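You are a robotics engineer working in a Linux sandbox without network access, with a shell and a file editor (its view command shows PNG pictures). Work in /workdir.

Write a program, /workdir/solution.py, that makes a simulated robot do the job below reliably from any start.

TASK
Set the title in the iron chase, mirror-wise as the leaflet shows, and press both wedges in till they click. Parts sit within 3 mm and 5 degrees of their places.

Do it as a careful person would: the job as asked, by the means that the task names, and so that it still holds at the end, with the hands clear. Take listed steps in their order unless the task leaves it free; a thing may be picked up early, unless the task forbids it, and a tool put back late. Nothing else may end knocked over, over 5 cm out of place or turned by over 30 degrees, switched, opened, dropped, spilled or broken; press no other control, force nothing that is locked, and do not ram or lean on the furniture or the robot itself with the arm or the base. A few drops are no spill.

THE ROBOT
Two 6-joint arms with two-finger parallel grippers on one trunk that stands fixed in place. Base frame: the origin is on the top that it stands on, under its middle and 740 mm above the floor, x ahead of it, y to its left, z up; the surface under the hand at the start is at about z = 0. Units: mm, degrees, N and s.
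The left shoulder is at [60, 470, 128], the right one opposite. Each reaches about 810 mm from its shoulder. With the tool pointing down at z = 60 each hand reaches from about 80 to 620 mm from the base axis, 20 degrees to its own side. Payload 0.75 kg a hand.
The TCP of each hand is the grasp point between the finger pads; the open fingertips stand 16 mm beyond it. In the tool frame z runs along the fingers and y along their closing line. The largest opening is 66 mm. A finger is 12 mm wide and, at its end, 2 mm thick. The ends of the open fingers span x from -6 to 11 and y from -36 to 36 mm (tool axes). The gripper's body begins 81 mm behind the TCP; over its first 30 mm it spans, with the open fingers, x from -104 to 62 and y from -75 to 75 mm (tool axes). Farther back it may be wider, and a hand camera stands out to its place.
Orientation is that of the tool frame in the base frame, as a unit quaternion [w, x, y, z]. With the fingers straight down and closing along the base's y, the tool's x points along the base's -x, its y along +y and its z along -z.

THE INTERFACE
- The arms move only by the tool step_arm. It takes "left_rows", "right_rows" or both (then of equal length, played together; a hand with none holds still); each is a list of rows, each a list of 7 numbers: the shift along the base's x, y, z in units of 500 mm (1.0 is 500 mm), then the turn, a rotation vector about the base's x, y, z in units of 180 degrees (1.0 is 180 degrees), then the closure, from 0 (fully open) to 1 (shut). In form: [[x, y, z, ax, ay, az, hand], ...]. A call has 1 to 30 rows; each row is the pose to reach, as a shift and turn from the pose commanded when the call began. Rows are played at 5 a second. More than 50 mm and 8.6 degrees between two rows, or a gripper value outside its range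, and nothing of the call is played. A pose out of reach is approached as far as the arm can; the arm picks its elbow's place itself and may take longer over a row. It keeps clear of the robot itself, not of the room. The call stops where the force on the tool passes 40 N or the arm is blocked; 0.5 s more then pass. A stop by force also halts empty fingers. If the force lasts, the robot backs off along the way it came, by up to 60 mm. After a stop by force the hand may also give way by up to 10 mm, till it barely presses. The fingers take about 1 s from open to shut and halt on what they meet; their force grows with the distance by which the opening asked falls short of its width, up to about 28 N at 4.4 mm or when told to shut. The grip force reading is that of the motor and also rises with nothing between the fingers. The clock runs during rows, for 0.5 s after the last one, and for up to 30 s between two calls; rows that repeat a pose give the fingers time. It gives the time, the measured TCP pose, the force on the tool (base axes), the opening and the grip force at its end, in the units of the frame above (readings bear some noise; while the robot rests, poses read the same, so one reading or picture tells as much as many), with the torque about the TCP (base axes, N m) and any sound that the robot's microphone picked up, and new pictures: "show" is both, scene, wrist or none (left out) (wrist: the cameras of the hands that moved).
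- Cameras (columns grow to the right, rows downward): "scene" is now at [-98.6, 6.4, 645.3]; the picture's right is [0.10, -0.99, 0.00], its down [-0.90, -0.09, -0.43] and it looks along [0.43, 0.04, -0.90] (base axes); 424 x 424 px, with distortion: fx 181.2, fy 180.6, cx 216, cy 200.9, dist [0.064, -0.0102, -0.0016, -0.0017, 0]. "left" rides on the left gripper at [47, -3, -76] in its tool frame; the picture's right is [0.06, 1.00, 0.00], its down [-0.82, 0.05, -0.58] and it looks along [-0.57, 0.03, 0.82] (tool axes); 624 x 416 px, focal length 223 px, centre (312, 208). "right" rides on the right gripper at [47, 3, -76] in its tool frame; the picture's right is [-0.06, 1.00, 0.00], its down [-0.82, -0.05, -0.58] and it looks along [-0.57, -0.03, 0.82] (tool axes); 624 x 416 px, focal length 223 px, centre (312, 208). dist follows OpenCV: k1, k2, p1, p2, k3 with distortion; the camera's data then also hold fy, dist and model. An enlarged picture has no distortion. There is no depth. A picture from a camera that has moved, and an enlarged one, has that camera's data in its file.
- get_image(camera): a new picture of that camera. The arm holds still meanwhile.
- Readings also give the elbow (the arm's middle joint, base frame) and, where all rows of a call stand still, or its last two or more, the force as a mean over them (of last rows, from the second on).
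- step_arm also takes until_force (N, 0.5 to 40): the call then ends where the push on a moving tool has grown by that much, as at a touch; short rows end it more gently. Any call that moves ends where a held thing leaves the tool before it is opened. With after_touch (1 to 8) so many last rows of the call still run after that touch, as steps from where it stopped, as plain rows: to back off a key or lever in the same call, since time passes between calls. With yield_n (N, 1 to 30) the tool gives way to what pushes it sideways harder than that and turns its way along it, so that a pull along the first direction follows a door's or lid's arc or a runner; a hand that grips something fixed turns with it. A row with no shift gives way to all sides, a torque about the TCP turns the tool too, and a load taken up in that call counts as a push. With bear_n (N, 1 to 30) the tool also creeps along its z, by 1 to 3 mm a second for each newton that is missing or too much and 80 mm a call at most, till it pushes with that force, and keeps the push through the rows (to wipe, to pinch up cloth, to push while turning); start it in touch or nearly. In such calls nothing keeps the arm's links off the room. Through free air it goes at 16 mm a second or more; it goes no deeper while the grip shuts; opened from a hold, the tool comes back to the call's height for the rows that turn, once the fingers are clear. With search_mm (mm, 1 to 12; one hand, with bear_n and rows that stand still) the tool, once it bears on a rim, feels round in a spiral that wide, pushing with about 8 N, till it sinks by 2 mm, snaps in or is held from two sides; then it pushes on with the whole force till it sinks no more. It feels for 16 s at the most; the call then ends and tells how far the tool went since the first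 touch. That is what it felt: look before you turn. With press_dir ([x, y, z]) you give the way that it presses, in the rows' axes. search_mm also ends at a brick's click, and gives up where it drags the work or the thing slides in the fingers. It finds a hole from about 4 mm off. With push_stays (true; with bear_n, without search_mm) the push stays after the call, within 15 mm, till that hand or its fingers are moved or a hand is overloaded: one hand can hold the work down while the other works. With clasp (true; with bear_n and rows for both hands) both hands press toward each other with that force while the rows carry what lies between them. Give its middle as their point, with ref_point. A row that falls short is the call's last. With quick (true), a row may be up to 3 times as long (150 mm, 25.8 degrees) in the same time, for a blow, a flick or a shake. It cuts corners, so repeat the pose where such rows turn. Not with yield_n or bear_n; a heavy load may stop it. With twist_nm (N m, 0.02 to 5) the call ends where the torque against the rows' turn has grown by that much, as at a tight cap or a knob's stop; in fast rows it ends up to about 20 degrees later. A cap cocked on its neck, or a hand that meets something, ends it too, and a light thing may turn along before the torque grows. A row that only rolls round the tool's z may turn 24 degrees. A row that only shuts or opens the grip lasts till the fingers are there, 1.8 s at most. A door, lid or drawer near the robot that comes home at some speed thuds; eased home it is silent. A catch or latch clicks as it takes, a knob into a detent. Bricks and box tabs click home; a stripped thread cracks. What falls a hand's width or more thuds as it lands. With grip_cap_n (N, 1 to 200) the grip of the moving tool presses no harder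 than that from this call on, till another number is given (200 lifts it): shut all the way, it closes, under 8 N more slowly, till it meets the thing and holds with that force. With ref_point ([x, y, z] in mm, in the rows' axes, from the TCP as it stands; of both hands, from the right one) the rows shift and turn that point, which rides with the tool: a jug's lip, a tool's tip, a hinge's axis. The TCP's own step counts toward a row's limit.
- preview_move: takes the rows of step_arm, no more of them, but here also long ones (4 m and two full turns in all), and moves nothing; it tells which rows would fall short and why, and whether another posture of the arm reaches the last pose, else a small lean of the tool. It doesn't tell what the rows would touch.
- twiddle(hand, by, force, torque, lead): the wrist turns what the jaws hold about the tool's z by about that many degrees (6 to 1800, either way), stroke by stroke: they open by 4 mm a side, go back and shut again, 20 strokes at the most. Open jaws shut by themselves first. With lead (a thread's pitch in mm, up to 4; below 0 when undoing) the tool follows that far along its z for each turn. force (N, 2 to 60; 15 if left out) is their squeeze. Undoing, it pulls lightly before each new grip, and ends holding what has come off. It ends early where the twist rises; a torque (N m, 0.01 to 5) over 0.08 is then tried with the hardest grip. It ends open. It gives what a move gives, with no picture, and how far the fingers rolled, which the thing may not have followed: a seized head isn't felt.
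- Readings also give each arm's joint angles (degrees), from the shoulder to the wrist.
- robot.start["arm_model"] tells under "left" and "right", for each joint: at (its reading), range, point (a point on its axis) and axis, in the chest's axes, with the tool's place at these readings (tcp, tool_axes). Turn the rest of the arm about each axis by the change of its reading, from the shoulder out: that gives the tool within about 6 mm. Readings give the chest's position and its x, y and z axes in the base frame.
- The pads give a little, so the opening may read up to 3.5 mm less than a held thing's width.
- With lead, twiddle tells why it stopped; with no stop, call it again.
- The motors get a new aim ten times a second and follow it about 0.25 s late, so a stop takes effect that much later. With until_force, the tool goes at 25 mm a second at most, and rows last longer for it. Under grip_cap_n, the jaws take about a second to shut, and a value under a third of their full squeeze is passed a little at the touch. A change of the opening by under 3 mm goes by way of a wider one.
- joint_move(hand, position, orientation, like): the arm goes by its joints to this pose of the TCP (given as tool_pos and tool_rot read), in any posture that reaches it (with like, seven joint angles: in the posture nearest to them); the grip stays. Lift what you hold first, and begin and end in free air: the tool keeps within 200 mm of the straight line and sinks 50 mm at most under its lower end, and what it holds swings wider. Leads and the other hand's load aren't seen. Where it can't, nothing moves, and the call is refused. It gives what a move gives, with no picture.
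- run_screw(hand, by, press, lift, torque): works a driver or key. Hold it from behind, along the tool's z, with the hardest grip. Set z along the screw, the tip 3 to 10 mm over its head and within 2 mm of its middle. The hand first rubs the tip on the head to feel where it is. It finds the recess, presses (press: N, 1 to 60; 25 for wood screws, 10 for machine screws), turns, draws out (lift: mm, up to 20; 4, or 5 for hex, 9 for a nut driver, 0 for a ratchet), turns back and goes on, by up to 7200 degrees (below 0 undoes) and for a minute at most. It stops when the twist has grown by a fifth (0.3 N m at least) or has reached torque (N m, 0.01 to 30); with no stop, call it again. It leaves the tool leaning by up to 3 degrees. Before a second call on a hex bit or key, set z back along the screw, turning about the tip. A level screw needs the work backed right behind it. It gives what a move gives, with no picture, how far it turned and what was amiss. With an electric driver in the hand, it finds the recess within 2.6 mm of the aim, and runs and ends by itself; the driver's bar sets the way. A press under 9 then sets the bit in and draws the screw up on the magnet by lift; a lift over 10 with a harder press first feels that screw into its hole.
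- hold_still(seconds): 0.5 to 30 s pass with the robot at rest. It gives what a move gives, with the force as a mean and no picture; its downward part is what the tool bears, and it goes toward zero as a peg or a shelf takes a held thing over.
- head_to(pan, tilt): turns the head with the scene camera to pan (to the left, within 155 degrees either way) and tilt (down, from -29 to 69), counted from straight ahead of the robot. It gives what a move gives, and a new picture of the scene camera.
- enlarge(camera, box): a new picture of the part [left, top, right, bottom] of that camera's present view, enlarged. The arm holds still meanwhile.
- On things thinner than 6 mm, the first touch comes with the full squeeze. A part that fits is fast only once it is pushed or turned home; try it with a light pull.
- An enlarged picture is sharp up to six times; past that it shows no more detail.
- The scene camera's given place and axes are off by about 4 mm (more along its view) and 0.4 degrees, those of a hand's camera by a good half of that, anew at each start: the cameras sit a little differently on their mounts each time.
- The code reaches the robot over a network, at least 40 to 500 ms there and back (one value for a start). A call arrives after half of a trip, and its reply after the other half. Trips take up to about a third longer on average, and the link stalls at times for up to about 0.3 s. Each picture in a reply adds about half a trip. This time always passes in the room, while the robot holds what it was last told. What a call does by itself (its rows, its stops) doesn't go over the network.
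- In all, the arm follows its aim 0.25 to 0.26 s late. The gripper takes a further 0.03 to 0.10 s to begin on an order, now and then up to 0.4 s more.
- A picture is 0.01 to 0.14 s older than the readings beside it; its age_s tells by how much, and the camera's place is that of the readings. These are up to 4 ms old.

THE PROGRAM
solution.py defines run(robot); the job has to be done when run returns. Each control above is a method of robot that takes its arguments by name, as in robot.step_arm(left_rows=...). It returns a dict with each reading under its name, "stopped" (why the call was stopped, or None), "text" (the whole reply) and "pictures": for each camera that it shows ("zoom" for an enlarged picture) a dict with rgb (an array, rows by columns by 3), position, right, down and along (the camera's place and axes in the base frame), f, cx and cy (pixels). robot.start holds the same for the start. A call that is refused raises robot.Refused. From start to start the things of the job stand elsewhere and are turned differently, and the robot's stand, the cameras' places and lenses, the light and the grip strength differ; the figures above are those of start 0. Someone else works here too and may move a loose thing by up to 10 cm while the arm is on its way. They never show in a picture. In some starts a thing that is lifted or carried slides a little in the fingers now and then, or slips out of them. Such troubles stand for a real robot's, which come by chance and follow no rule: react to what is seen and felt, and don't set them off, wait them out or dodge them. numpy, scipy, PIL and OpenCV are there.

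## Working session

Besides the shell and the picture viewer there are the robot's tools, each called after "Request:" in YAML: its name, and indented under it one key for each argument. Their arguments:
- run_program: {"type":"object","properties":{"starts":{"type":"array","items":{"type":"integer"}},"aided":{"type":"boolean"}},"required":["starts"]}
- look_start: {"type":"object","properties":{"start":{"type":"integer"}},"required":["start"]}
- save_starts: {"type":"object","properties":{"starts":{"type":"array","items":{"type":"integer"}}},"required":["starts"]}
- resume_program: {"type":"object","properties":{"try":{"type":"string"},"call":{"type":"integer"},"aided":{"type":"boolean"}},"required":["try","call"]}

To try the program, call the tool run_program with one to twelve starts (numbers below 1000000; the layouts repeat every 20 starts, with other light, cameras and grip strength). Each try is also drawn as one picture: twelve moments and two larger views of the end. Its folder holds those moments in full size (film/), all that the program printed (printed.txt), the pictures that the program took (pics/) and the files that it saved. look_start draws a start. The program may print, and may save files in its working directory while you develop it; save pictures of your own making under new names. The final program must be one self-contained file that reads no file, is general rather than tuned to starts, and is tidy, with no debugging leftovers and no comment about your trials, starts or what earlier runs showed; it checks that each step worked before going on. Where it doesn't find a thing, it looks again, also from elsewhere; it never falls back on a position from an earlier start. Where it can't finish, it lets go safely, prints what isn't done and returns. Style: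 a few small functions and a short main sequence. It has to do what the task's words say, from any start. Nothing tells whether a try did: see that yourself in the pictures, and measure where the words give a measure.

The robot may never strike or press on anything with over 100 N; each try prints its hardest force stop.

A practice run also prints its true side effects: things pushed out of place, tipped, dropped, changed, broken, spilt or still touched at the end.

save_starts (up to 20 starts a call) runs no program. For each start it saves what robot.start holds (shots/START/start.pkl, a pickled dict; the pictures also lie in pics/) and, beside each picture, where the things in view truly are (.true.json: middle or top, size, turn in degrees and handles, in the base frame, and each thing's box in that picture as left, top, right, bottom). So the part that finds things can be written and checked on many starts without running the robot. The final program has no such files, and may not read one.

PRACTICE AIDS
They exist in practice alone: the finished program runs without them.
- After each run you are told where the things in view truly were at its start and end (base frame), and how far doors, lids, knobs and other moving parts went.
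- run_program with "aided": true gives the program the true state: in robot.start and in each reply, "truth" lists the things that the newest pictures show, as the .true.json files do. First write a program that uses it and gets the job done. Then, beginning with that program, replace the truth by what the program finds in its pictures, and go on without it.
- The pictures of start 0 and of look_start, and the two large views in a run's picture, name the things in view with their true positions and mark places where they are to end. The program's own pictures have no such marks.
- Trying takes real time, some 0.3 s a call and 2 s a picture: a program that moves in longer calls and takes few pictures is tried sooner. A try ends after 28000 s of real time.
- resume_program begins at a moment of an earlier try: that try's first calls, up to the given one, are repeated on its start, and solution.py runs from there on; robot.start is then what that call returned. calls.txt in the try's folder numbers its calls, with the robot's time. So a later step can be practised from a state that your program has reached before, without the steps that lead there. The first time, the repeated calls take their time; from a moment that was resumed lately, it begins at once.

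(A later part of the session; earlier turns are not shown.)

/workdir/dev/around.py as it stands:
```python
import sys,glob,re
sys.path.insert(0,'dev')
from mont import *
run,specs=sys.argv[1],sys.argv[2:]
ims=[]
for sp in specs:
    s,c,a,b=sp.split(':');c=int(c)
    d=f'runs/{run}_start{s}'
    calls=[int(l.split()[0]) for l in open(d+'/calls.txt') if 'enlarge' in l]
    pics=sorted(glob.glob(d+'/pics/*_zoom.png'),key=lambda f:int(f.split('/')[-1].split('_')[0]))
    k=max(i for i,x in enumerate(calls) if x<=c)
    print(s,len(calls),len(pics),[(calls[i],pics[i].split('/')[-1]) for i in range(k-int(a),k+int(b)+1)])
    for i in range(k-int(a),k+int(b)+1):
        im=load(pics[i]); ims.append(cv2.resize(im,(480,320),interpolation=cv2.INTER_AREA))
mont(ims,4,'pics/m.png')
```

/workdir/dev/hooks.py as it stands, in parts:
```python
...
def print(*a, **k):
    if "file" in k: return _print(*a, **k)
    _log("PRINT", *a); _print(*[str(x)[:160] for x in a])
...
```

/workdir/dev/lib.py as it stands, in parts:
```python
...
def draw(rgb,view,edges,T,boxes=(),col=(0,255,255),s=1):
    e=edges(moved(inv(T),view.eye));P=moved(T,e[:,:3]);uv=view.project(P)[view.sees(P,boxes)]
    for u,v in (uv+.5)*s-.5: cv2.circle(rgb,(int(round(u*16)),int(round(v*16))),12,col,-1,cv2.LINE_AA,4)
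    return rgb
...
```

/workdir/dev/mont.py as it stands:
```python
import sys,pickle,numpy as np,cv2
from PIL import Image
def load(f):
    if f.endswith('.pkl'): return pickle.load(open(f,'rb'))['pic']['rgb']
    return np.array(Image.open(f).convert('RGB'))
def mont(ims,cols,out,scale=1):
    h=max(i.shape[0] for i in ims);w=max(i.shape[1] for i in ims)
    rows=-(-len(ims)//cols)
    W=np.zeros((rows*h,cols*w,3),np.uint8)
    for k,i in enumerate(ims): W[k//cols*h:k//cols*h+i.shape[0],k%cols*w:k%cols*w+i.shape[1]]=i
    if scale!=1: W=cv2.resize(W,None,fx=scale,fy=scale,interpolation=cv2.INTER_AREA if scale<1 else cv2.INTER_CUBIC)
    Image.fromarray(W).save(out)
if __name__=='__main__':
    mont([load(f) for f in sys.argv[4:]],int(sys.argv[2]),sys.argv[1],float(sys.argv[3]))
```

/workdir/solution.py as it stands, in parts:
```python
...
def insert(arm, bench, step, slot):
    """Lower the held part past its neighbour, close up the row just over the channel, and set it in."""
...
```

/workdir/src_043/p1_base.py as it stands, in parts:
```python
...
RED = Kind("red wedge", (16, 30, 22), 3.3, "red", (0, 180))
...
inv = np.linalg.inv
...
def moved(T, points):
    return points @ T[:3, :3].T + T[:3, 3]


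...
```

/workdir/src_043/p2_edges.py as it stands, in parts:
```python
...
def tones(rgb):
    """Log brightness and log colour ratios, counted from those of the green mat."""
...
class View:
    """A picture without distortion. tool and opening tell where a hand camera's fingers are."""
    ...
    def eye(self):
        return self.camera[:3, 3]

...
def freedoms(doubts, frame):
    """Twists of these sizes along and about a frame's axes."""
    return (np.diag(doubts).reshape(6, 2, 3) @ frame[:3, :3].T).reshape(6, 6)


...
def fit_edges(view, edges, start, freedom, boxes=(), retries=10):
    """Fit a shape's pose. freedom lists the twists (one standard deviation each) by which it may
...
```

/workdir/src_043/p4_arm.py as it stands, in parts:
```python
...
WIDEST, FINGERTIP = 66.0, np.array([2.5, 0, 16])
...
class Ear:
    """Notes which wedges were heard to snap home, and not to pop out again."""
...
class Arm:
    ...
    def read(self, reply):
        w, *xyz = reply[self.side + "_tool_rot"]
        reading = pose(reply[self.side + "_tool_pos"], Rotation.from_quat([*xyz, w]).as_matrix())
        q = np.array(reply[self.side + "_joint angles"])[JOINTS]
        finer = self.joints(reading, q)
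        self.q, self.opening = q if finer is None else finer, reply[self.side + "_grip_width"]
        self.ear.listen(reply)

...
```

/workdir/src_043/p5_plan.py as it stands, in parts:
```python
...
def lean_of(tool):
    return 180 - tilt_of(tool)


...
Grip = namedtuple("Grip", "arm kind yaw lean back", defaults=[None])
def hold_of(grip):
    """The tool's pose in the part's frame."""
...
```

View /workdir/pics/m.png

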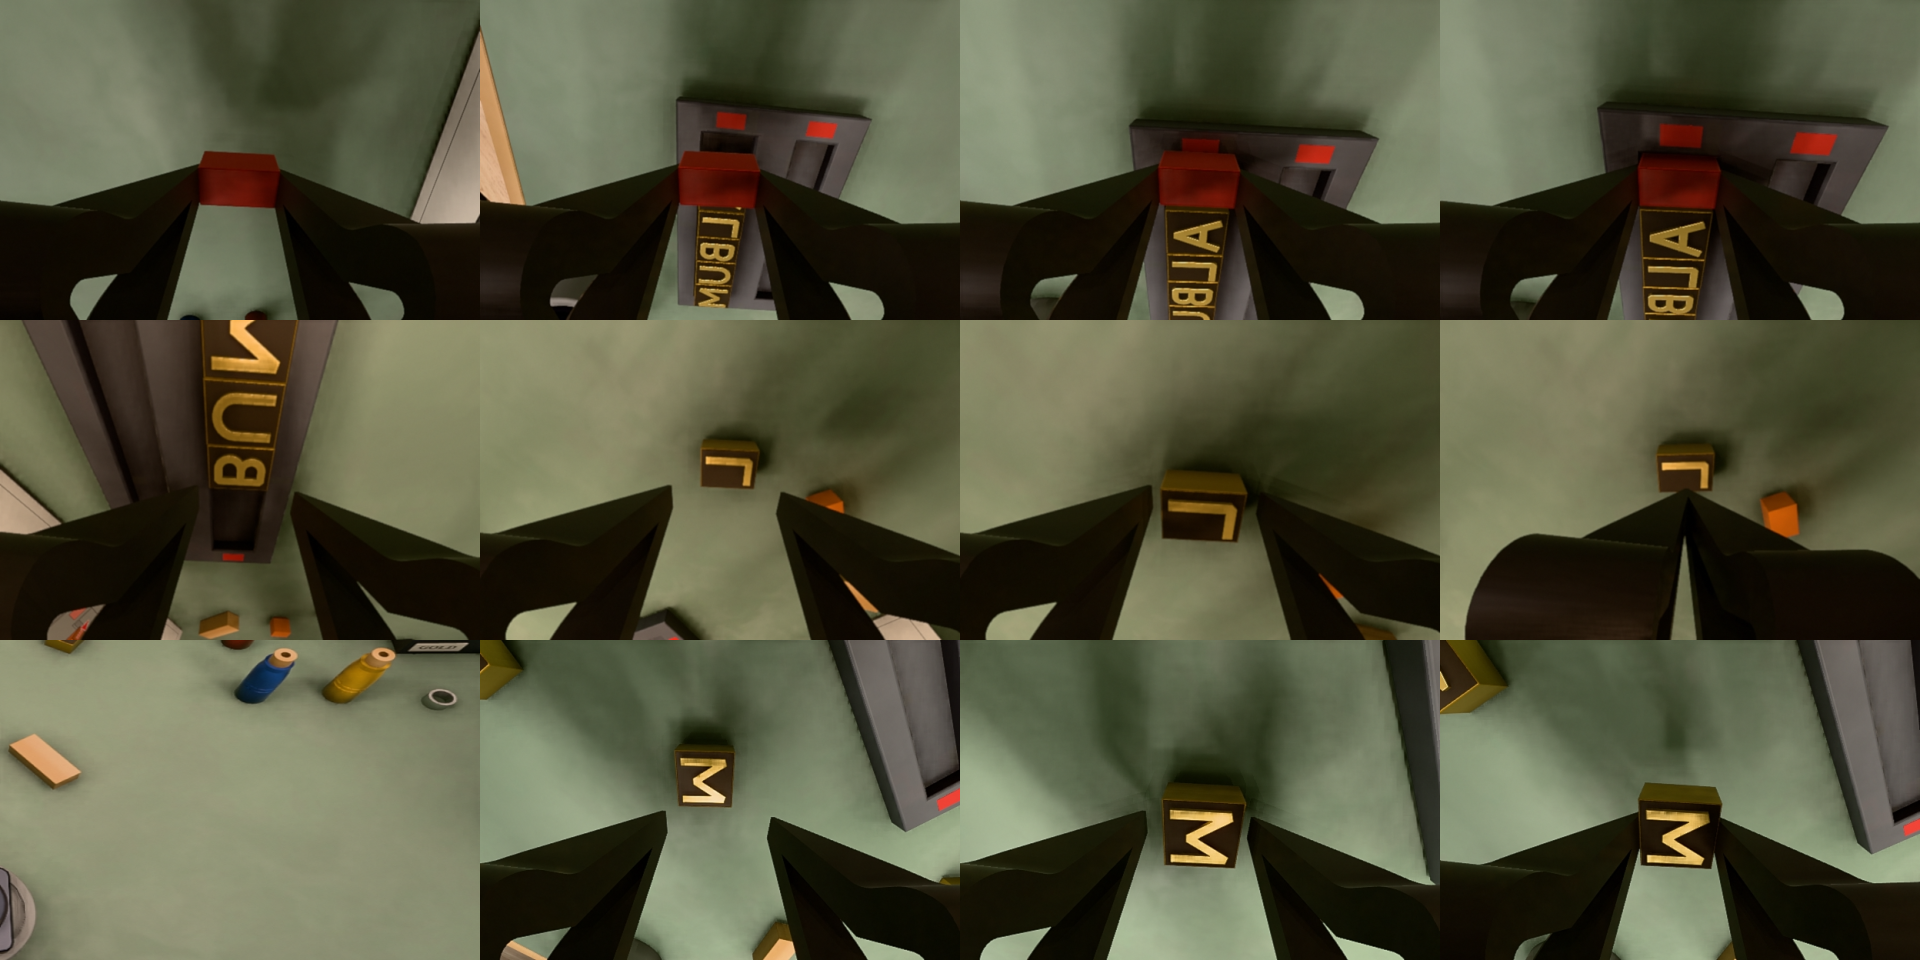

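```bash
cd /workdir && awk '$2>290 && $2<520 && $4!="preview_move"{printf "%s:%s:%s ", $1,$2,substr($4,1,4)}' runs/043_start415/calls.txt; echo; python3 dev/around.py 043 415:290:1:14
```

```text
305:290.2:step 307:292.3:step 308:292.4:enla 310:295.1:step 313:297.5:step 314:297.6:enla 316:301.3:step 318:302.8:step 319:302.8:enla 321:304.7:step 323:305.8:step 325:306.8:step 327:307.8:step 329:308.9:step 331:310.9:step 332:311.0:enla 334:313.7:step 337:316.1:step 338:316.2:enla 340:320.2:step 342:321.7:step 343:321.8:enla 345:323.7:step 347:324.7:step 349:326.8:step 350:326.8:enla 352:329.5:step 353:331.1:hold 357:336.3:step 358:336.4:enla 360:338.4:step 362:340.1:step 363:341.2:step 365:342.9:step 368:349.3:step 369:353.8:step 370:355.6:step 371:356.7:head 372:356.8:enla 373:357.0:enla 374:357.4:enla 375:357.7:enla 376:358.0:enla 377:358.2:enla 386:372.2:step 389:377.9:step 390:382.6:step 391:384.8:step 392:384.8:enla 395:389.2:step 396:389.2:enla 399:393.5:step 400:393.6:enla 403:398.0:step 404:398.0:enla 407:402.3:step 408:402.4:enla 411:433.8:step 414:438.0:step 415:438.1:enla 417:439.8:step 419:441.2:step 420:441.3:enla 422:442.5:step 423:443.7:step 425:445.6:step 426:445.6:enla 429:450.7:step 430:450.8:enla 432:454.4:step 434:455.8:step 435:455.9:enla 437:457.4:step 439:458.4:step 441:460.5:step 442:460.5:enla 443:461.9:step 445:463.6:step 448:467.1:step 451:472.3:step 452:474.1:step 453:474.1:enla 455:475.8:step 457:477.1:step 458:477.1:enla 459:478.7:step 461:480.6:step 462:480.6:enla 465:486.1:step 466:488.1:step 467:488.1:enla 469:489.8:step 471:491.2:step 472:491.3:enla 474:492.8:step 476:493.9:step 478:494.9:step 480:496.8:step 481:496.8:enla 482:499.5:step 484:501.1:step 485:501.2:enla 490:508.8:step 491:510.2:step 492:511.1:step 495:516.5:step 496:518.9:step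 497:518.9:enla 
415 123 123 [(281, '310_zoom.png'), (288, '317_zoom.png'), (294, '324_zoom.png'), (299, '329_zoom.png'), (308, '338_zoom.png'), (314, '345_zoom.png'), (319, '350_zoom.png'), (332, '364_zoom.png'), (338, '370_zoom.png'), (343, '375_zoom.png'), (350, '382_zoom.png'), (358, '391_zoom.png'), (372, '406_zoom.png'), (373, '407_zoom.png'), (374, '408_zoom.png'), (375, '409_zoom.png')]
```

View /workdir/pics/m.png

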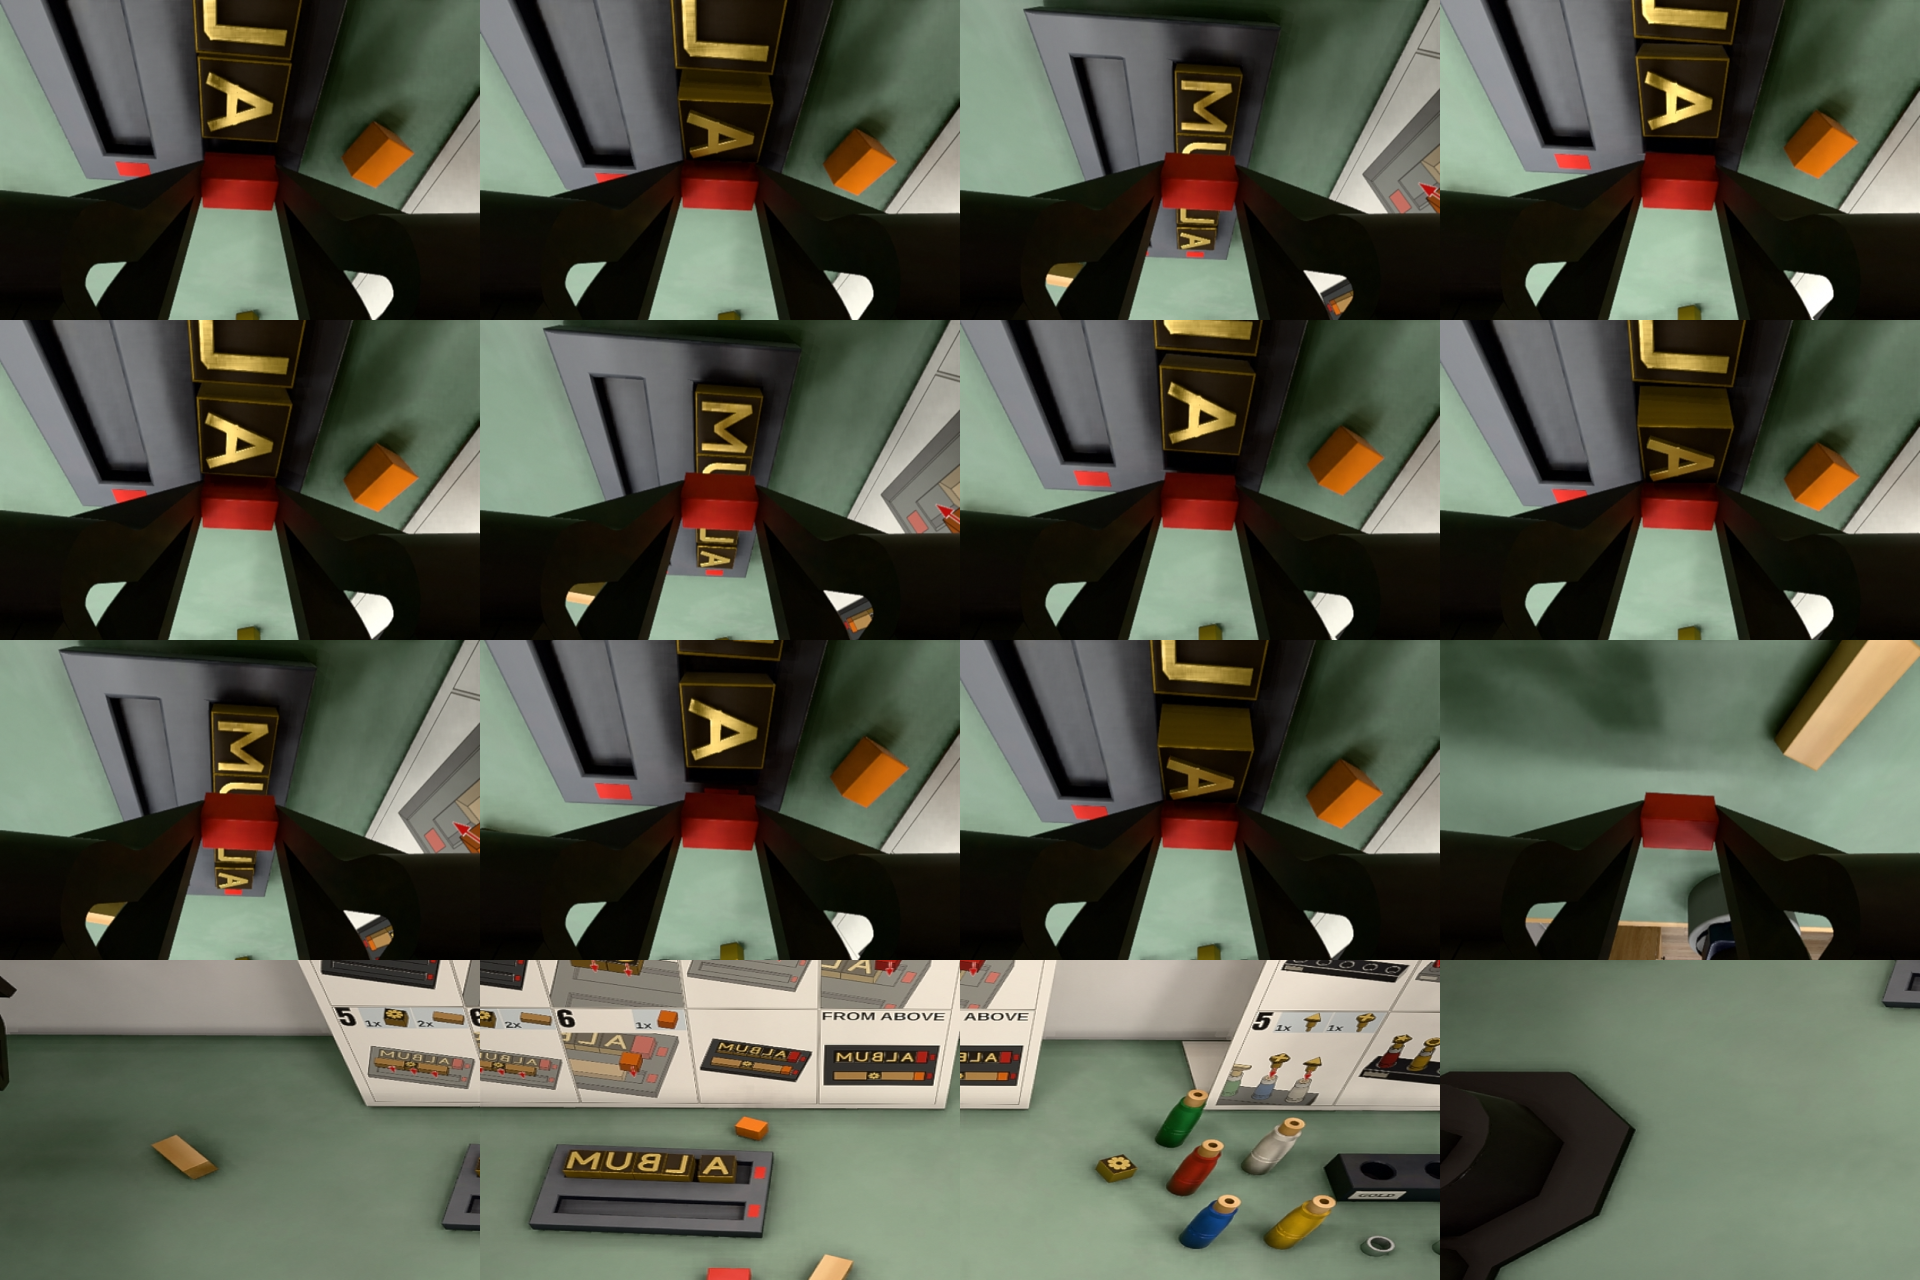

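```bash
cd /workdir && cat dev/hooks.py; awk '$2>225 && $2<291 && $4!="preview_move"{printf "%s:%s:%s ", $1,$2,substr($4,1,4)}' runs/043_start415/calls.txt; echo; awk '$2>275 && $2<310 && $4!="preview_move"{printf "%s:%s:%s ", $1,$2,substr($4,1,4)}' runs/043_start408/calls.txt
```

```text
# ---- development hooks (not part of the final program) ----
import pickle as _pk, time as _tm, traceback as _tb
np.set_printoptions(precision=1, suppress=True, linewidth=220)
_LOG = open("log.txt", "w"); _S = dict(n=0, t=0, pic=None, truth=None, surveys=0)
def _log(*a): print("%6.1f" % _S["t"], *a, file=_LOG, flush=True)
_print = print
def print(*a, **k):
    if "file" in k: return _print(*a, **k)
    _log("PRINT", *a); _print(*[str(x)[:160] for x in a])
class _Spy:
    def __init__(s, r): s._r = r; s.start = r.start; s.Refused = r.Refused; s.calls = 0; s.tiles = []
    def __getattr__(s, name):
        def call(**k):
            r = getattr(s._r, name)(**k); s.calls += name != "preview_move"
            _S["t"] = r.get("t", _S["t"]); _S["calls"] = s.calls
            if r.get("truth"): _S["truth"] = r["truth"]
            extra = {a: b for a, b in r.items() if not a.startswith(("left_", "right_", "chest", "head")) and "joints allow" not in a and "of its own" not in a and "stops so far" not in a and a not in ("t", "text", "pictures", "truth", "stopped")}
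            if name != "preview_move" and (extra or r["stopped"]): _log("REPLY", name, r["stopped"], extra)
            if name == "preview_move" and "short" in r["text"] and _S.get("pv") != _S["t"]: _S["pv"] = _S["t"]; _log("preview", r["text"][:130])
            if name == "head_to": s.tiles = []; s.wide = r["pictures"]["scene"]
            if name == "enlarge":
                if not _S.get("keys"): _S["keys"] = 1; _log("enlarge keys", list(r))
                _S["pic"] = r["pictures"]["zoom"]
                if k["camera"] == "scene":
                    s.tiles.append(_S["pic"])
                    if len(s.tiles) == 6:
                        _pk.dump(dict(tiles=s.tiles, wide=s.wide), open("survey%d.pkl" % _S["surveys"], "wb")); _S["surveys"] += 1
            return r
        return call
_fit = fit_edges
def fit_edges(view, edges, start, freedom, boxes=(), **k):
    f = _fit(view, edges, start, freedom, boxes, **k)
    if getattr(edges, 'func', None) is finger_edges: _log('fingers', f.support, f.pose[:3, 3])
    if view.tool is not None and not _S.get("quiet"):
        kind = getattr(edges, "args", [None])[0]; _S["n"] += 1
        _log("  fit", _S["n"], kind.name if kind else "chase", "held" if len(freedom) == 6 else "", "sup %.2f" % f.support, "doubt", f.doubt, "chg", gap(start, f.pose))
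        _pk.dump(dict(jpg=cv2.imencode(".jpg", _S["pic"]["rgb"], [1, 95])[1], lens={a: _S["pic"][a] for a in ("f", "cx", "cy")}, camera=view.camera, tool=view.tool, opening=view.opening,
                      kind=kind and kind.name, start=start, freedom=freedom, boxes=list(boxes), pose=f.pose, support=f.support), open("fit%03d.pkl" % _S["n"], "wb"))
    return f
_follow = Arm.follow; _MOVES = []
def _follow2(self, path, touching=False, **k):
    q0 = self.q; cm, way = self.commands(path)
    r = _follow(self, path, touching, **k)
    _MOVES.append(dict(side=self.side, q0=q0, q=self.q, cmd=cm[-1], way=way, touch=touching, n=len(path), lever=self.forward(self.q)[1][:, 2], load=self.load and self.load.kind.name)); _pk.dump(_MOVES, open("moves.pkl", "wb"))
    _log("  move", self.side, "n", len(path), "to", path[-1][:3, 3], "miss", gap(path[-1], self.tool), "touch" if touching else "", "trim", self.trim[1:3].round(2).tolist(), "w", self.opening)
    return r
Arm.follow = _follow2
def _wrap(name, show):
    f = globals()[name]
    def g(*a, **k):
        t = _tm.process_time(); r = f(*a, **k); _log(name.upper(), "call", _S.get("calls"), "cpu %.1f" % (_tm.process_time() - t), show(r, *a)); return r
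    globals()[name] = g
_wrap("choose", lambda r, *a: (r[1].kind.name, r[1].arm.side, r[1].yaw, r[1].lean, "margin", a[1].margin, r[0].pose[:2, 3], "direct" if r[3] is None else r[3][:2, 3]))
_wrap("pick", lambda r, b, p, g: ("held", gap(inv(hold_of(g)), g.arm.load.pose), "err", g.arm.error))
_wrap("insert", lambda r, arm, b, step, slot: (_rel(step.kind, b, slot), "err", arm.error))
_wrap("stands_upright", lambda r, arm, b, part: (r, part.kind.name))
_wrap("clicks", lambda r, *a: r)
def _rel(kind, b, slot):
    c, p = _true("iron chase"), _true(_NAME[kind], (b.chase @ slot)[:3, 3])
    return "true %s" % ((inv(c) @ p)[:3, 3] + Z * (9 - 1.5 * (kind in GLYPHS)) - slot[:3, 3]) if len(c) and len(p) else ""
def _true(name, near=None):
    c = [t for t in _S["truth"] or [] if t["name"] == name]
    if near is not None: c.sort(key=lambda t: np.linalg.norm(np.array(t["centre"]) - near))
    return c and flat(*c[0]["centre"], c[0].get("yaw", 0))
_NAME = {M: 'letter m type', U: 'letter u type', B: 'letter b type', L: 'letter l type', A: 'letter a type', ROSETTE: 'rosette type', SPACER: 'wooden spacer', RED: 'red wedge', ORANGE: 'orange wedge'}
def _seen(r, arm, bench, *a):
    if not arm.load: return ""
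    T = arm.tool @ arm.load.pose; rel = inv(bench.chase) @ T
    c, p = _true("iron chase"), _true(_NAME[arm.load.kind], T[:3, 3]); out = "est %s yaw %.1f" % (rel[:3, 3], yaw_of(rel))
    if len(c) and len(p): t = inv(c) @ p; out += " true %s yaw %.1f" % (t[:3, 3] + Z * (9 - 1.5 * (arm.load.kind in GLYPHS)), yaw_of(t))
    return out
_wrap("see_chase", _seen)
_look = Arm.look
def _look2(self):
    v = _look(self); v.pic = _S["pic"]; return v
Arm.look = _look2
_ff = fit_fallen
def fit_fallen(views, kind, trials, boxes):
    _S["quiet"] = 1; t = _tm.process_time(); r = _ff(views, kind, trials, boxes); _S["quiet"] = 0; _S["fallen"] = _S.get("fallen", 0) + 1
    c = sorted((t for t in _S["truth"] or [] if t["name"] == _NAME[kind]), key=lambda t: np.linalg.norm(t["centre"] - r.pose[:3, 3]))[:1]
    _log("FALLEN", _S["fallen"], kind.name, "views", len(views), "score %.2f" % r.score, r.pose[:3, 3], "top", r.pose[:3, 2], "true", [(t["centre"], t.get("tilt")) for t in c], "cpu %.0f" % (_tm.process_time() - t))
    _pk.dump(dict(views=[dict(jpg=cv2.imencode(".jpg", v.pic["rgb"], [1, 97])[1], lens={a: v.pic[a] for a in ("f", "cx", "cy")}, camera=v.camera, tool=v.tool, opening=v.opening) for v in views],
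                  kind=kind.name, spot=trials[0][1][:3, 3], on_chase=len(trials) > 40, boxes=boxes, pose=r.pose, score=r.score, true=c and c[0]), open("fallen%d.pkl" % _S["fallen"], "wb"))
    return r
_wrap("plan_rescue", lambda r, *a: (r[0].arm.side, r[0].yaw, r[0].lean, r[0].back, "world lean %.0f" % lean_of(a[2].pose @ hold_of(r[0])), "margin", a[1].margin, r[1][:2, 3], "tilt %.0f" % tilt_of(r[1])))
_run = run
def run(robot):
    spy = _Spy(robot)
    if robot.start.get("t", 1) > 0 or "arm_model" not in robot.start:
        _log("resumed", list(robot.start))
        spy.start = {**_pk.load(open("/workdir/shots/0/start.pkl", "rb")), **robot.start, **robot.hold_still(seconds=0.5)}
        spy.start["pictures"] = {c: robot.get_image(camera=c)["pictures"][c] for c in ("left", "right")}
    try: _run(spy)
    except Exception: _log(_tb.format_exc()); _print(_tb.format_exc()[-500:])
    if _S["truth"]:
        spy.head_to(pan=0, tilt=60); c = _true("iron chase"); bad = []; worst = 0
        for step, x in zip(STEPS, (-57.5, -29.9, -5.3, 17.3, 41.6, 64, -45.6, -8.1, 29.4, 64)):
            p = _true(_NAME[step.kind], moved(c, np.array([x, step.y, 10.]))) if len(c) else []
            if not len(p): bad.append(step.kind.name + " unseen"); continue
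            t = inv(c) @ p; d = t[:3, 3] - (x, step.y, 10.5 if step.kind in GLYPHS else 9 if step.kind is SPACER else 10)
            a = min(abs(wrap(yaw_of(t) - k)) for k in step.kind.turns); worst = max(worst, np.linalg.norm(d))
            if np.linalg.norm(d) > 3 or a > 5: bad.append(step.kind.name)
        print("VERDICT", bad or "ok, worst %.1f mm" % worst, *([] if bad or not _S.get("pull") else _pull(spy)))
_arm0 = Arm.__init__; _ARMS = []
def _arm1(self, *a): _arm0(self, *a); _ARMS.append(self)
Arm.__init__ = _arm1
def _pull(spy):
    """practice only: a latched wedge pops when it is taken out"""
    out = []; ear = _ARMS[0].ear; _log("PULL TEST")
    try:
        b = Bench(bench_view(spy))
        for step in (STEPS[9], STEPS[5]):
            ear.attend(step); ear.clicked.add(step); b.loose = [Part(step.kind, b.chase @ b.set.pop(step).pose)]
            part, g, slot, spot = choose(_ARMS, b, step, Counter()); make_way(_ARMS, b, g.arm); pick(b, part, g)
            out.append("latched" if step not in ear.clicked else "NOT-LATCHED"); unload(g.arm, b)
    except Exception as e: out.append(repr(e))
    return out
229:227.7:step 230:228.5:step 231:228.6:enla 233:230.3:step 235:232.0:step 236:232.0:enla 238:233.6:step 240:234.6:step 242:235.7:step 244:236.7:step 246:237.7:step 248:239.6:step 249:239.6:enla 250:241.1:step 252:242.7:step 253:242.8:enla 256:245.5:step 259:250.7:step 260:254.0:step 261:254.1:enla 263:255.8:step 265:257.3:step 266:257.3:enla 267:258.9:step 269:260.8:step 270:260.9:enla 273:264.6:step 274:264.6:enla 276:268.4:step 278:269.5:step 280:270.9:step 281:270.9:enla 283:272.6:step 285:273.7:step 287:275.7:step 288:275.8:enla 290:278.5:step 293:280.8:step 294:280.9:enla 296:284.7:step 298:286.4:step 299:286.4:enla 301:288.2:step 303:289.2:step 305:290.2:step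 
240:276.9:step 241:277.1:enla 243:279.1:step 245:280.4:step 247:282.3:step 248:282.5:enla 249:284.3:step 251:286.5:step 252:286.7:enla 255:291.5:step 256:291.7:enla 258:293.7:step 260:295.7:step 261:295.8:enla 263:297.9:step 265:299.1:step 267:301.5:step 268:301.7:enla 269:302.9:step 270:303.8:join 271:305.5:hold 273:307.4:step 
```

```bash
cd /workdir && cat > dev/probe.py <<'E'
import numpy as np
def run(robot):
    np.set_printoptions(precision=1, suppress=True)
    s = robot.start
    print({k: v for k, v in s.items() if k.startswith("left_") and k[5:] in ("tool_pos", "wrist_force", "grip_width")}, s.get("stopped"), s.get("heard"))
    if s.get("stopped"): print(s["text"][:700])
    r = robot.get_image(camera="left")
    T = {t["name"]: t for t in r["truth"]}
    r = robot.get_image(camera="scene")
    T = {**{t["name"]: t for t in r["truth"]}, **T}
    c = T["iron chase"]; a = np.radians(c["yaw"]); R = np.array([[np.cos(a), -np.sin(a), 0], [np.sin(a), np.cos(a), 0], [0, 0, 1]])
    for n, t in T.items():
        if "type" in n or "red wedge" in n:
            p = (np.array(t["centre"]) - c["centre"]) @ R + (0, 0, 9)
            if abs(p[0]) < 90 and abs(p[1]) < 60: print(n, p, round(t["yaw"] - c["yaw"], 1), t.get("tilt"))
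E
cp dev/probe.py solution.py
```

```text
(no output)
```

Request:
resume_program:
  try: "043_start415"
  call: 285
  aided: true

```text
start 415: the program ran to its end; ended at 273 s after 2 calls; force stops 0; side effects: wedge long is still touched; picture: runs/044_start415/film.png
truly, at the start (base frame, mm): iron chase middle [295.0, 126.0, 9.0], turned -93.0 degrees; letter m type middle [166.0, -230.0, 12.0], turned 77.0 degrees; letter u type middle [333.0, -19.0, 12.0], turned -132.0 degrees; letter b type middle [115.0, 236.0, 12.0], turned 95.0 degrees; letter l type middle [128.0, 102.0, 12.0], turned -135.0 degrees; letter a type middle [276.0, 288.0, 12.0], turned 164.0 degrees; rosette type middle [325.0, -173.0, 12.0], turned -156.0 degrees; wooden spacer middle [338.0, 438.0, 10.0], turned -136.0 degrees; wooden spacer middle [179.0, -8.0, 10.0], turned -21.0 degrees; red wedge middle [299.0, -70.0, 11.0], turned -87.0 degrees; orange wedge middle [382.0, 54.0, 11.0], turned -25.0 degrees; title leaflet middle [482.0, 100.0, 147.0], turned -90.0 degrees; green handle middle [375.0, -225.0, 45.0], turned -90.0 degrees; red handle middle [305.0, -225.0, 45.0], turned -90.0 degrees; blue handle middle [235.0, -225.0, 45.0], turned -90.0 degrees; white handle middle [335.0, -290.0, 45.0], turned -90.0 degrees
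truly, at the end (base frame, mm): iron chase middle [295.0, 126.0, 9.0], turned -93.0 degrees; letter m type middle [321.0, 182.0, 20.0], turned -93.0 degrees; letter u type middle [321.0, 155.0, 20.0], turned -93.0 degrees; letter b type middle [319.0, 130.0, 20.0], turned -93.0 degrees; letter l type middle [318.0, 108.0, 20.0], turned -93.0 degrees; letter a type middle [316.0, 84.0, 20.0], turned -94.0 degrees; rosette type middle [325.0, -173.0, 12.0], turned -156.0 degrees; wooden spacer middle [338.0, 438.0, 10.0], turned -136.0 degrees; wooden spacer middle [179.0, -8.0, 10.0], turned -21.0 degrees; red wedge middle [314.0, 62.0, 32.0], turned -94.0 degrees; orange wedge middle [382.0, 54.0, 11.0], turned -25.0 degrees; title leaflet middle [482.0, 100.0, 147.0], turned -90.0 degrees; iron tool stand middle [310.0, -470.0, 17.0], turned -90.0 degrees; tool leaflet middle [481.0, -470.0, 147.0], turned -90.0 degrees; ferrule middle [225.0, -470.0, 7.0], turned -90.0 degrees; ferrule middle [225.0, -415.0, 7.0], turned -90.0 degrees
{'left_tool_pos': [312.4, 58.2, 51.5], 'left_wrist_force': [2.1, -5.2, -2.5], 'left_grip_width': 28.9} None None
letter m type [-57.3  23.   20. ] 0.0 0
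letter u type [-30.3  24.4  20. ] 0.0 0
letter b type [-5.3 23.8 20. ] 0.0 0
letter l type [16.8 23.9 20. ] 0.0 0
letter a type [41.8 23.2 20. ] -1.0 0
red wedge [62.9 22.3 32. ] -1.0 2
```

Request:
resume_program:
  try: "043_start408"
  call: 269
  aided: true

```text
start 408: the program ran to its end; ended at 300 s after 2 calls; force stops 0; side effects: none; picture: runs/045_start408/film.png
truly, at the start (base frame, mm): iron chase middle [121.0, 118.0, 9.0], turned 98.0 degrees; letter m type middle [356.0, 7.0, 12.0], turned 147.0 degrees; letter u type middle [210.0, -14.0, 12.0], turned -105.0 degrees; letter b type middle [380.0, 197.0, 12.0], turned 62.0 degrees; letter l type middle [361.0, 317.0, 12.0], turned -41.0 degrees; letter a type middle [258.0, 351.0, 12.0], turned -38.0 degrees; rosette type middle [101.0, -155.0, 12.0], turned 21.0 degrees; wooden spacer middle [377.0, 126.0, 10.0], turned -147.0 degrees; wooden spacer middle [270.0, 103.0, 10.0], turned 24.0 degrees; red wedge middle [310.0, -40.0, 11.0], turned -100.0 degrees; orange wedge middle [242.0, 177.0, 11.0], turned -136.0 degrees; title leaflet middle [487.0, 92.0, 147.0], turned -90.0 degrees; red handle middle [305.0, -225.0, 45.0], turned -90.0 degrees; blue handle middle [235.0, -225.0, 45.0], turned -90.0 degrees; green handle middle [375.0, -225.0, 45.0], turned -90.0 degrees; white handle middle [335.0, -290.0, 45.0], turned -90.0 degrees
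truly, at the end (base frame, mm): iron chase middle [121.0, 118.0, 9.0], turned 98.0 degrees; letter m type middle [105.0, 58.0, 20.0], turned 98.0 degrees; letter u type middle [101.0, 85.0, 20.0], turned 98.0 degrees; letter b type middle [98.0, 109.0, 20.0], turned 98.0 degrees; letter l type middle [95.0, 130.0, 20.0], turned 98.0 degrees; letter a type middle [92.0, 154.0, 20.0], turned 98.0 degrees; rosette type middle [101.0, -155.0, 12.0], turned 21.0 degrees; wooden spacer middle [377.0, 126.0, 10.0], turned -147.0 degrees; wooden spacer middle [270.0, 103.0, 10.0], turned 24.0 degrees; red wedge middle [88.0, 178.0, 19.0], turned -82.0 degrees; orange wedge middle [331.0, 181.0, 11.0], turned -139.0 degrees; iron tool stand middle [310.0, -470.0, 17.0], turned -90.0 degrees; ferrule middle [225.0, -415.0, 7.0], turned -90.0 degrees; ferrule middle [225.0, -470.0, 7.0], turned -90.0 degrees; tool leaflet middle [481.0, -470.0, 147.0], turned -90.0 degrees; ferrule middle [225.0, -360.0, 7.0], turned -90.0 degrees
{'left_tool_pos': [82.4, 170.1, 39.3], 'left_wrist_force': [1.0, -0.6, 1.0], 'left_grip_width': 37.9} None None
letter m type [-57.2  24.2  20. ] 0.0 0
letter u type [-29.9  24.4  20. ] 0.0 0
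letter b type [-5.7 24.  20. ] 0.0 0
letter l type [15.5 24.1 20. ] 0.0 0
letter a type [39.7 23.7 20. ] 0.0 0
red wedge [64.  24.3 19. ] -180.0 0
```

Request:
resume_program:
  try: "043_start415"
  call: 287
  aided: true

```text
start 415: the program ran to its end; ended at 275 s after 2 calls; force stops 0; side effects: type a is still touched; wedge long is still touched; picture: runs/046_start415/film.png
truly, at the start (base frame, mm): iron chase middle [295.0, 126.0, 9.0], turned -93.0 degrees; letter m type middle [166.0, -230.0, 12.0], turned 77.0 degrees; letter u type middle [333.0, -19.0, 12.0], turned -132.0 degrees; letter b type middle [115.0, 236.0, 12.0], turned 95.0 degrees; letter l type middle [128.0, 102.0, 12.0], turned -135.0 degrees; letter a type middle [276.0, 288.0, 12.0], turned 164.0 degrees; rosette type middle [325.0, -173.0, 12.0], turned -156.0 degrees; wooden spacer middle [338.0, 438.0, 10.0], turned -136.0 degrees; wooden spacer middle [179.0, -8.0, 10.0], turned -21.0 degrees; red wedge middle [299.0, -70.0, 11.0], turned -87.0 degrees; orange wedge middle [382.0, 54.0, 11.0], turned -25.0 degrees; title leaflet middle [482.0, 100.0, 147.0], turned -90.0 degrees; green handle middle [375.0, -225.0, 45.0], turned -90.0 degrees; red handle middle [305.0, -225.0, 45.0], turned -90.0 degrees; blue handle middle [235.0, -225.0, 45.0], turned -90.0 degrees; white handle middle [335.0, -290.0, 45.0], turned -90.0 degrees
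truly, at the end (base frame, mm): iron chase middle [295.0, 126.0, 9.0], turned -93.0 degrees; letter m type middle [321.0, 182.0, 20.0], turned -93.0 degrees; letter u type middle [321.0, 155.0, 20.0], turned -93.0 degrees; letter b type middle [319.0, 130.0, 20.0], turned -93.0 degrees; letter l type middle [318.0, 109.0, 20.0], turned -93.0 degrees; letter a type middle [316.0, 85.0, 20.0], turned -93.0 degrees; rosette type middle [325.0, -173.0, 12.0], turned -156.0 degrees; wooden spacer middle [338.0, 438.0, 10.0], turned -136.0 degrees; wooden spacer middle [179.0, -8.0, 10.0], turned -21.0 degrees; red wedge middle [315.0, 61.0, 19.0], turned -93.0 degrees; orange wedge middle [382.0, 54.0, 11.0], turned -25.0 degrees; title leaflet middle [482.0, 100.0, 147.0], turned -90.0 degrees; iron tool stand middle [310.0, -470.0, 17.0], turned -90.0 degrees; tool leaflet middle [481.0, -470.0, 147.0], turned -90.0 degrees; ferrule middle [225.0, -470.0, 7.0], turned -90.0 degrees; ferrule middle [225.0, -415.0, 7.0], turned -90.0 degrees
{'left_tool_pos': [312.7, 57.3, 38.2], 'left_wrist_force': [-1.6, 1.2, 14.0], 'left_grip_width': 28.9} None snap
letter m type [-57.3  23.   20. ] 0.0 0
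letter u type [-30.3  24.4  20. ] 0.0 0
letter b type [-5.3 23.8 20. ] 0.0 0
letter l type [15.8 23.9 20. ] 0.0 0
letter a type [39.8 23.1 20. ] 0.0 0
red wedge [63.9 23.4 19. ] 0.0 1
```

```bash
cd /workdir && cp final_043.py solution.py && python3 - <<'E'
import sys; sys.path.insert(0,'dev')
from mont import *
d='runs/043_start415/pics/'
ims=[load(d+f'{n}_zoom.png') for n in (310,317,350,382)]
print(ims[0].shape)
h,w=ims[0].shape[:2]
ims=[cv2.resize(np.uint8(255*(i[0:int(h*0.75),int(w*0.28):int(w*0.72)]/255.)**0.6),None,fx=1.3,fy=1.3,interpolation=cv2.INTER_CUBIC) for i in ims]
mont(ims,4,'pics/m.png')
E
```

```text
(416, 624, 3)
```

View /workdir/pics/m.png

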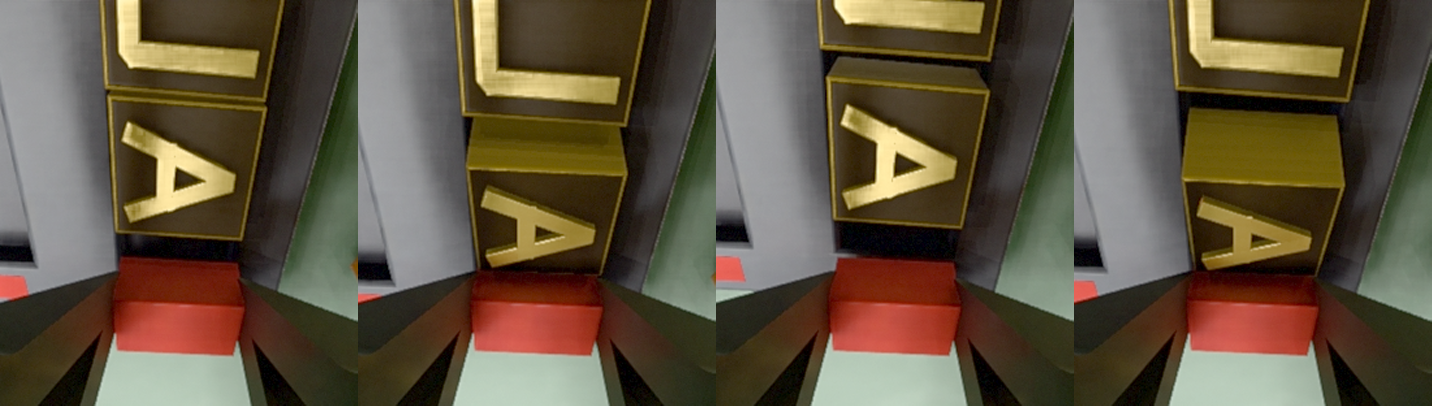

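```bash
cd /workdir; grep -v -E "preview|  fit" runs/041_start315/log.txt | grep -A22 "CHOOSE.*red wedge" | head -50 | cut -c1-200; cat dev/lib.py | head -40
```

```text
 248.5 CHOOSE call 151 cpu 1.3 ('red wedge', 'left', 180, -12, 'margin', 8, array([298.3, -63.9]), 'direct')
 260.5   move left n 33 to [298.1 -61.9  75.6] miss [ 2.5  0.4  2.8 -0.2 -0.3  0.2]  trim [0.07, 0.18] w 43.4
 262.4   move left n 3 to [298.4 -63.   52.5] miss [ 0.   0.3 -0.5 -0.1  0.3 -0.2]  trim [0.05, 0.18] w 43.4
 263.9   move left n 3 to [298.4 -63.   30.5] miss [ 0.  -1.2  0.3 -0.1  0.1  0.1]  trim [-0.01, 0.3] w 43.4
 267.4   move left n 5 to [298.6 -63.2  75.5] miss [ 0.2 -0.7 -1.5  0.3  0.1  0. ]  trim [-0.22, 0.59] w 28.6
 267.4 PICK call 161 cpu 1.5 ('held', array([-1.1,  0.2, -1.2, -0. , -0.3,  0. ]), 'err', array([-1.5, -0.6,  0.7,  2.1,  2.6, -1.9]))
 271.2   move left n 11 to [318.5 171.4  82.3] miss [-2.5 -0.7  1.4 -0.1 -0.  -0.1]  trim [0.05, 0.42] w 28.6
 271.2 SEE_CHASE call 163 cpu 0.5 est [-38.5  26.3  67. ] yaw 179.7 true [-39.4  25.   67. ] yaw -1.0
 275.2   move left n 12 to [312.5  60.1  69.9] miss [ 1.   1.4 -2.   0.2 -0.4  0.1]  trim [0.06, 0.17] w 28.6
 276.8   move left n 3 to [312.5  60.1  51.9] miss [ 0.2 -0.  -0.6 -0.   0.  -0.1]  trim [0.03, 0.17] w 28.6
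 276.8 SEE_CHASE call 166 cpu 0.2 est [71.8 23.7 32.1] yaw 179.8 true [71.9 22.8 33. ] yaw -1.0
 278.6   move left n 3 to [312.7  68.1  51.9] miss [-0.3  0.3  0.3 -0.2 -0.  -0.5] touch trim [0.03, 0.17] w 28.6
 280.7   move left n 6 to [312.8  68.1  30.9] miss [ 0.2 -0.8  5.6 -0.7  0.   0. ] touch trim [0.03, 0.17] w 28.6
 280.7 SEE_CHASE call 169 cpu 0.2 est [64.8 24.  18.5] yaw 179.9 true [64.9 23.4 20. ] yaw -0.0
 284.8   move left n 4 to [312.6  67.5  71.8] miss [-0.5 -0.4  0.3 -0.2  0.2 -0.1]  trim [0.04, 0.17] w 37.6
 287.6   move left n 2 to [313.   65.9  55.7] miss [-1.3  0.2 -1.6 -0.2  0.1 -0.1]  trim [0.05, 0.05] w 0.1
 289.5 REPLY step_arm None {'heard': 'snap'}
 289.5   move left n 5 to [313.   65.9  37.7] miss [ 0.3 -2.4 10.6 -1.  -0.3 -0.1] touch trim [0.05, 0.05] w 0.1
 292.9   move left n 12 to [313.   65.9  70.7] miss [ 0.2 -0.1  0.6 -0.1 -0.1 -0.3]  trim [0.07, 0.04] w 0.1
 292.9 PRESS call 175 cpu 0.3 
 292.9 INSERT call 175 cpu 2.0 ('true [ 0.1 -0.6  0. ]', 'err', array([-1.6, -0.5,  0.6,  2.1,  2.2, -1.7]))
 292.9 CHOOSE call 175 cpu 1.7 ('spacer', 'left', 0, 0, 'margin', 8, array([335.6, 441.4]), 'direct')
 303.9   move left n 26 to [337.5 443.   72.5] miss [-0.5 -0.4 -0.9 -0.1  0.3  0.2]  trim [-0.09, 0.08] w 34.8
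import os;os.chdir("/workdir")
import glob,pickle,json,time,sys
from PIL import Image
sys.path.insert(0,'/workdir/dev')
for _f in sorted(glob.glob('/workdir/src/p*.py')): exec(compile(open(_f).read(),_f,'exec'))
from mont import mont,load
np.set_printoptions(precision=2,suppress=True,linewidth=200)
def draw(rgb,view,edges,T,boxes=(),col=(0,255,255),s=1):
    e=edges(moved(inv(T),view.eye));P=moved(T,e[:,:3]);uv=view.project(P)[view.sees(P,boxes)]
    for u,v in (uv+.5)*s-.5: cv2.circle(rgb,(int(round(u*16)),int(round(v*16))),12,col,-1,cv2.LINE_AA,4)
    return rgb
def truth(s): return {t['name']+('2' if i==8 else ''):t for i,t in enumerate(json.load(open(f'/workdir/shots/{s}/pics/000_scene.true.json'))['things'])}
def read_pose(r,side):
    q=r[side+'_tool_rot'];return pose(r[side+'_tool_pos'],Rotation.from_quat([*q[1:],q[0]]).as_matrix())
class FakeRobot:
    def __init__(s,f): s.S=pickle.load(open(f,'rb'));s.i=0
    def head_to(s,**k): return dict(pictures=dict(scene=s.S['wide']))
    def enlarge(s,**k): s.i+=1;return dict(pictures=dict(zoom=s.S['tiles'][s.i-1]))
NAME={M:'letter m type',U:'letter u type',B:'letter b type',L:'letter l type',A:'letter a type',ROSETTE:'rosette type',SPACER:'wooden spacer',RED:'red wedge',ORANGE:'orange wedge'}
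KINDS=(M,U,B,L,A,ROSETTE,SPACER,RED,ORANGE)
def gray(a): return np.repeat((np.clip(a,0,1)*255).astype(np.uint8)[...,None],3,2)
```

Request:
save_starts:
  starts: [415]

```text
shots/415: start.pkl, pics/000_scene.true.json, pics/000_right.true.json, pics/000_left.true.json
```

```bash
cd /workdir && cat runs/043_start415/pics/324_zoom.json | cut -c1-600; ls runs/043_start415/pics | grep zoom.png | awk -F_ '$1>290 && $1<580{printf "%s ",$1}'
```

```text
{"position": [315.3, 221.8, 146.4], "right": [0.9995, 0.0127, 0.0309], "down": [-0.013, -0.7019, 0.7121], "along": [0.0307, -0.7121, -0.7014], "f": 305.6, "cx": 312.0, "cy": 284.6, "age_s": 0.05}
294 298 303 310 317 324 329 338 345 350 364 370 375 382 391 406 407 408 409 410 411 427 431 435 440 444 452 457 463 467 473 480 491 496 501 506 511 520 524 537 542 546 551 561 570 574 
```

```bash
cd /workdir && export OMP_NUM_THREADS=1 OPENBLAS_NUM_THREADS=1 && cat > dev/w1.py <<'E'
exec(open('dev/lib.py').read())
S=pickle.load(open('shots/415/start.pkl','rb'))
class R:
    start=S; Refused=Exception
    def joint_move(s,**k): raise Exception()
arm=Arm(R(),'left',Ear())
ims=[]
for n in (294,298,324,345,370,524,537,542):
    f=f'runs/043_start415/pics/{n}_zoom'; lens=json.load(open(f+'.json')); rgb=load(f+'.png')
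    v=View(tones(rgb),lens,arm.camera,np.eye(4),28.9)
    best=None
    for lean in (0,12,-12):
        h=inv(hold_of(Grip(arm,RED,0,lean)))
        fit=fit_edges(v,partial(part_edges,RED),h,freedoms([2,0.6,2,0.4,3,0.4],np.eye(4)),retries=0)
        if best is None or fit.closeness>best.closeness: best=fit
    T=best.pose
    print(n,'sup %.2f'%best.support,'fingertip in wedge frame',moved(inv(T),FINGERTIP),'lean %.1f'%lean_of(inv(T)),'tool x in wedge',inv(T)[:3,0])
    ims.append(draw(rgb.copy(),v,partial(part_edges,RED),T)[120:330,200:430])
mont(ims,4,'pics/m.png',1.6)
E
python3 dev/w1.py
```

```text
294 sup 1.00 fingertip in wedge frame [-1.65  0.72  4.46] lean 12.4 tool x in wedge [-0.98  0.   -0.22]
298 sup 1.00 fingertip in wedge frame [-4.53 -0.14  3.54] lean 10.7 tool x in wedge [-0.98  0.   -0.19]
324 sup 1.00 fingertip in wedge frame [-3.41 -0.18  2.31] lean 11.4 tool x in wedge [-0.98  0.   -0.2 ]
345 sup 1.00 fingertip in wedge frame [-3.36 -0.18  2.28] lean 11.4 tool x in wedge [-0.98  0.   -0.2 ]
370 sup 1.00 fingertip in wedge frame [-3.36 -0.14  2.33] lean 11.5 tool x in wedge [-0.98  0.   -0.2 ]
524 sup 0.36 fingertip in wedge frame [ 1.85 -0.    6.16] lean 11.7 tool x in wedge [-0.98  0.   -0.2 ]
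537 sup 0.23 fingertip in wedge frame [-3.52  0.    1.85] lean 10.6 tool x in wedge [-0.98  0.    0.18]
542 sup 0.17 fingertip in wedge frame [ 5.63 -0.    3.83] lean 14.3 tool x in wedge [-0.97  0.    0.25]
```

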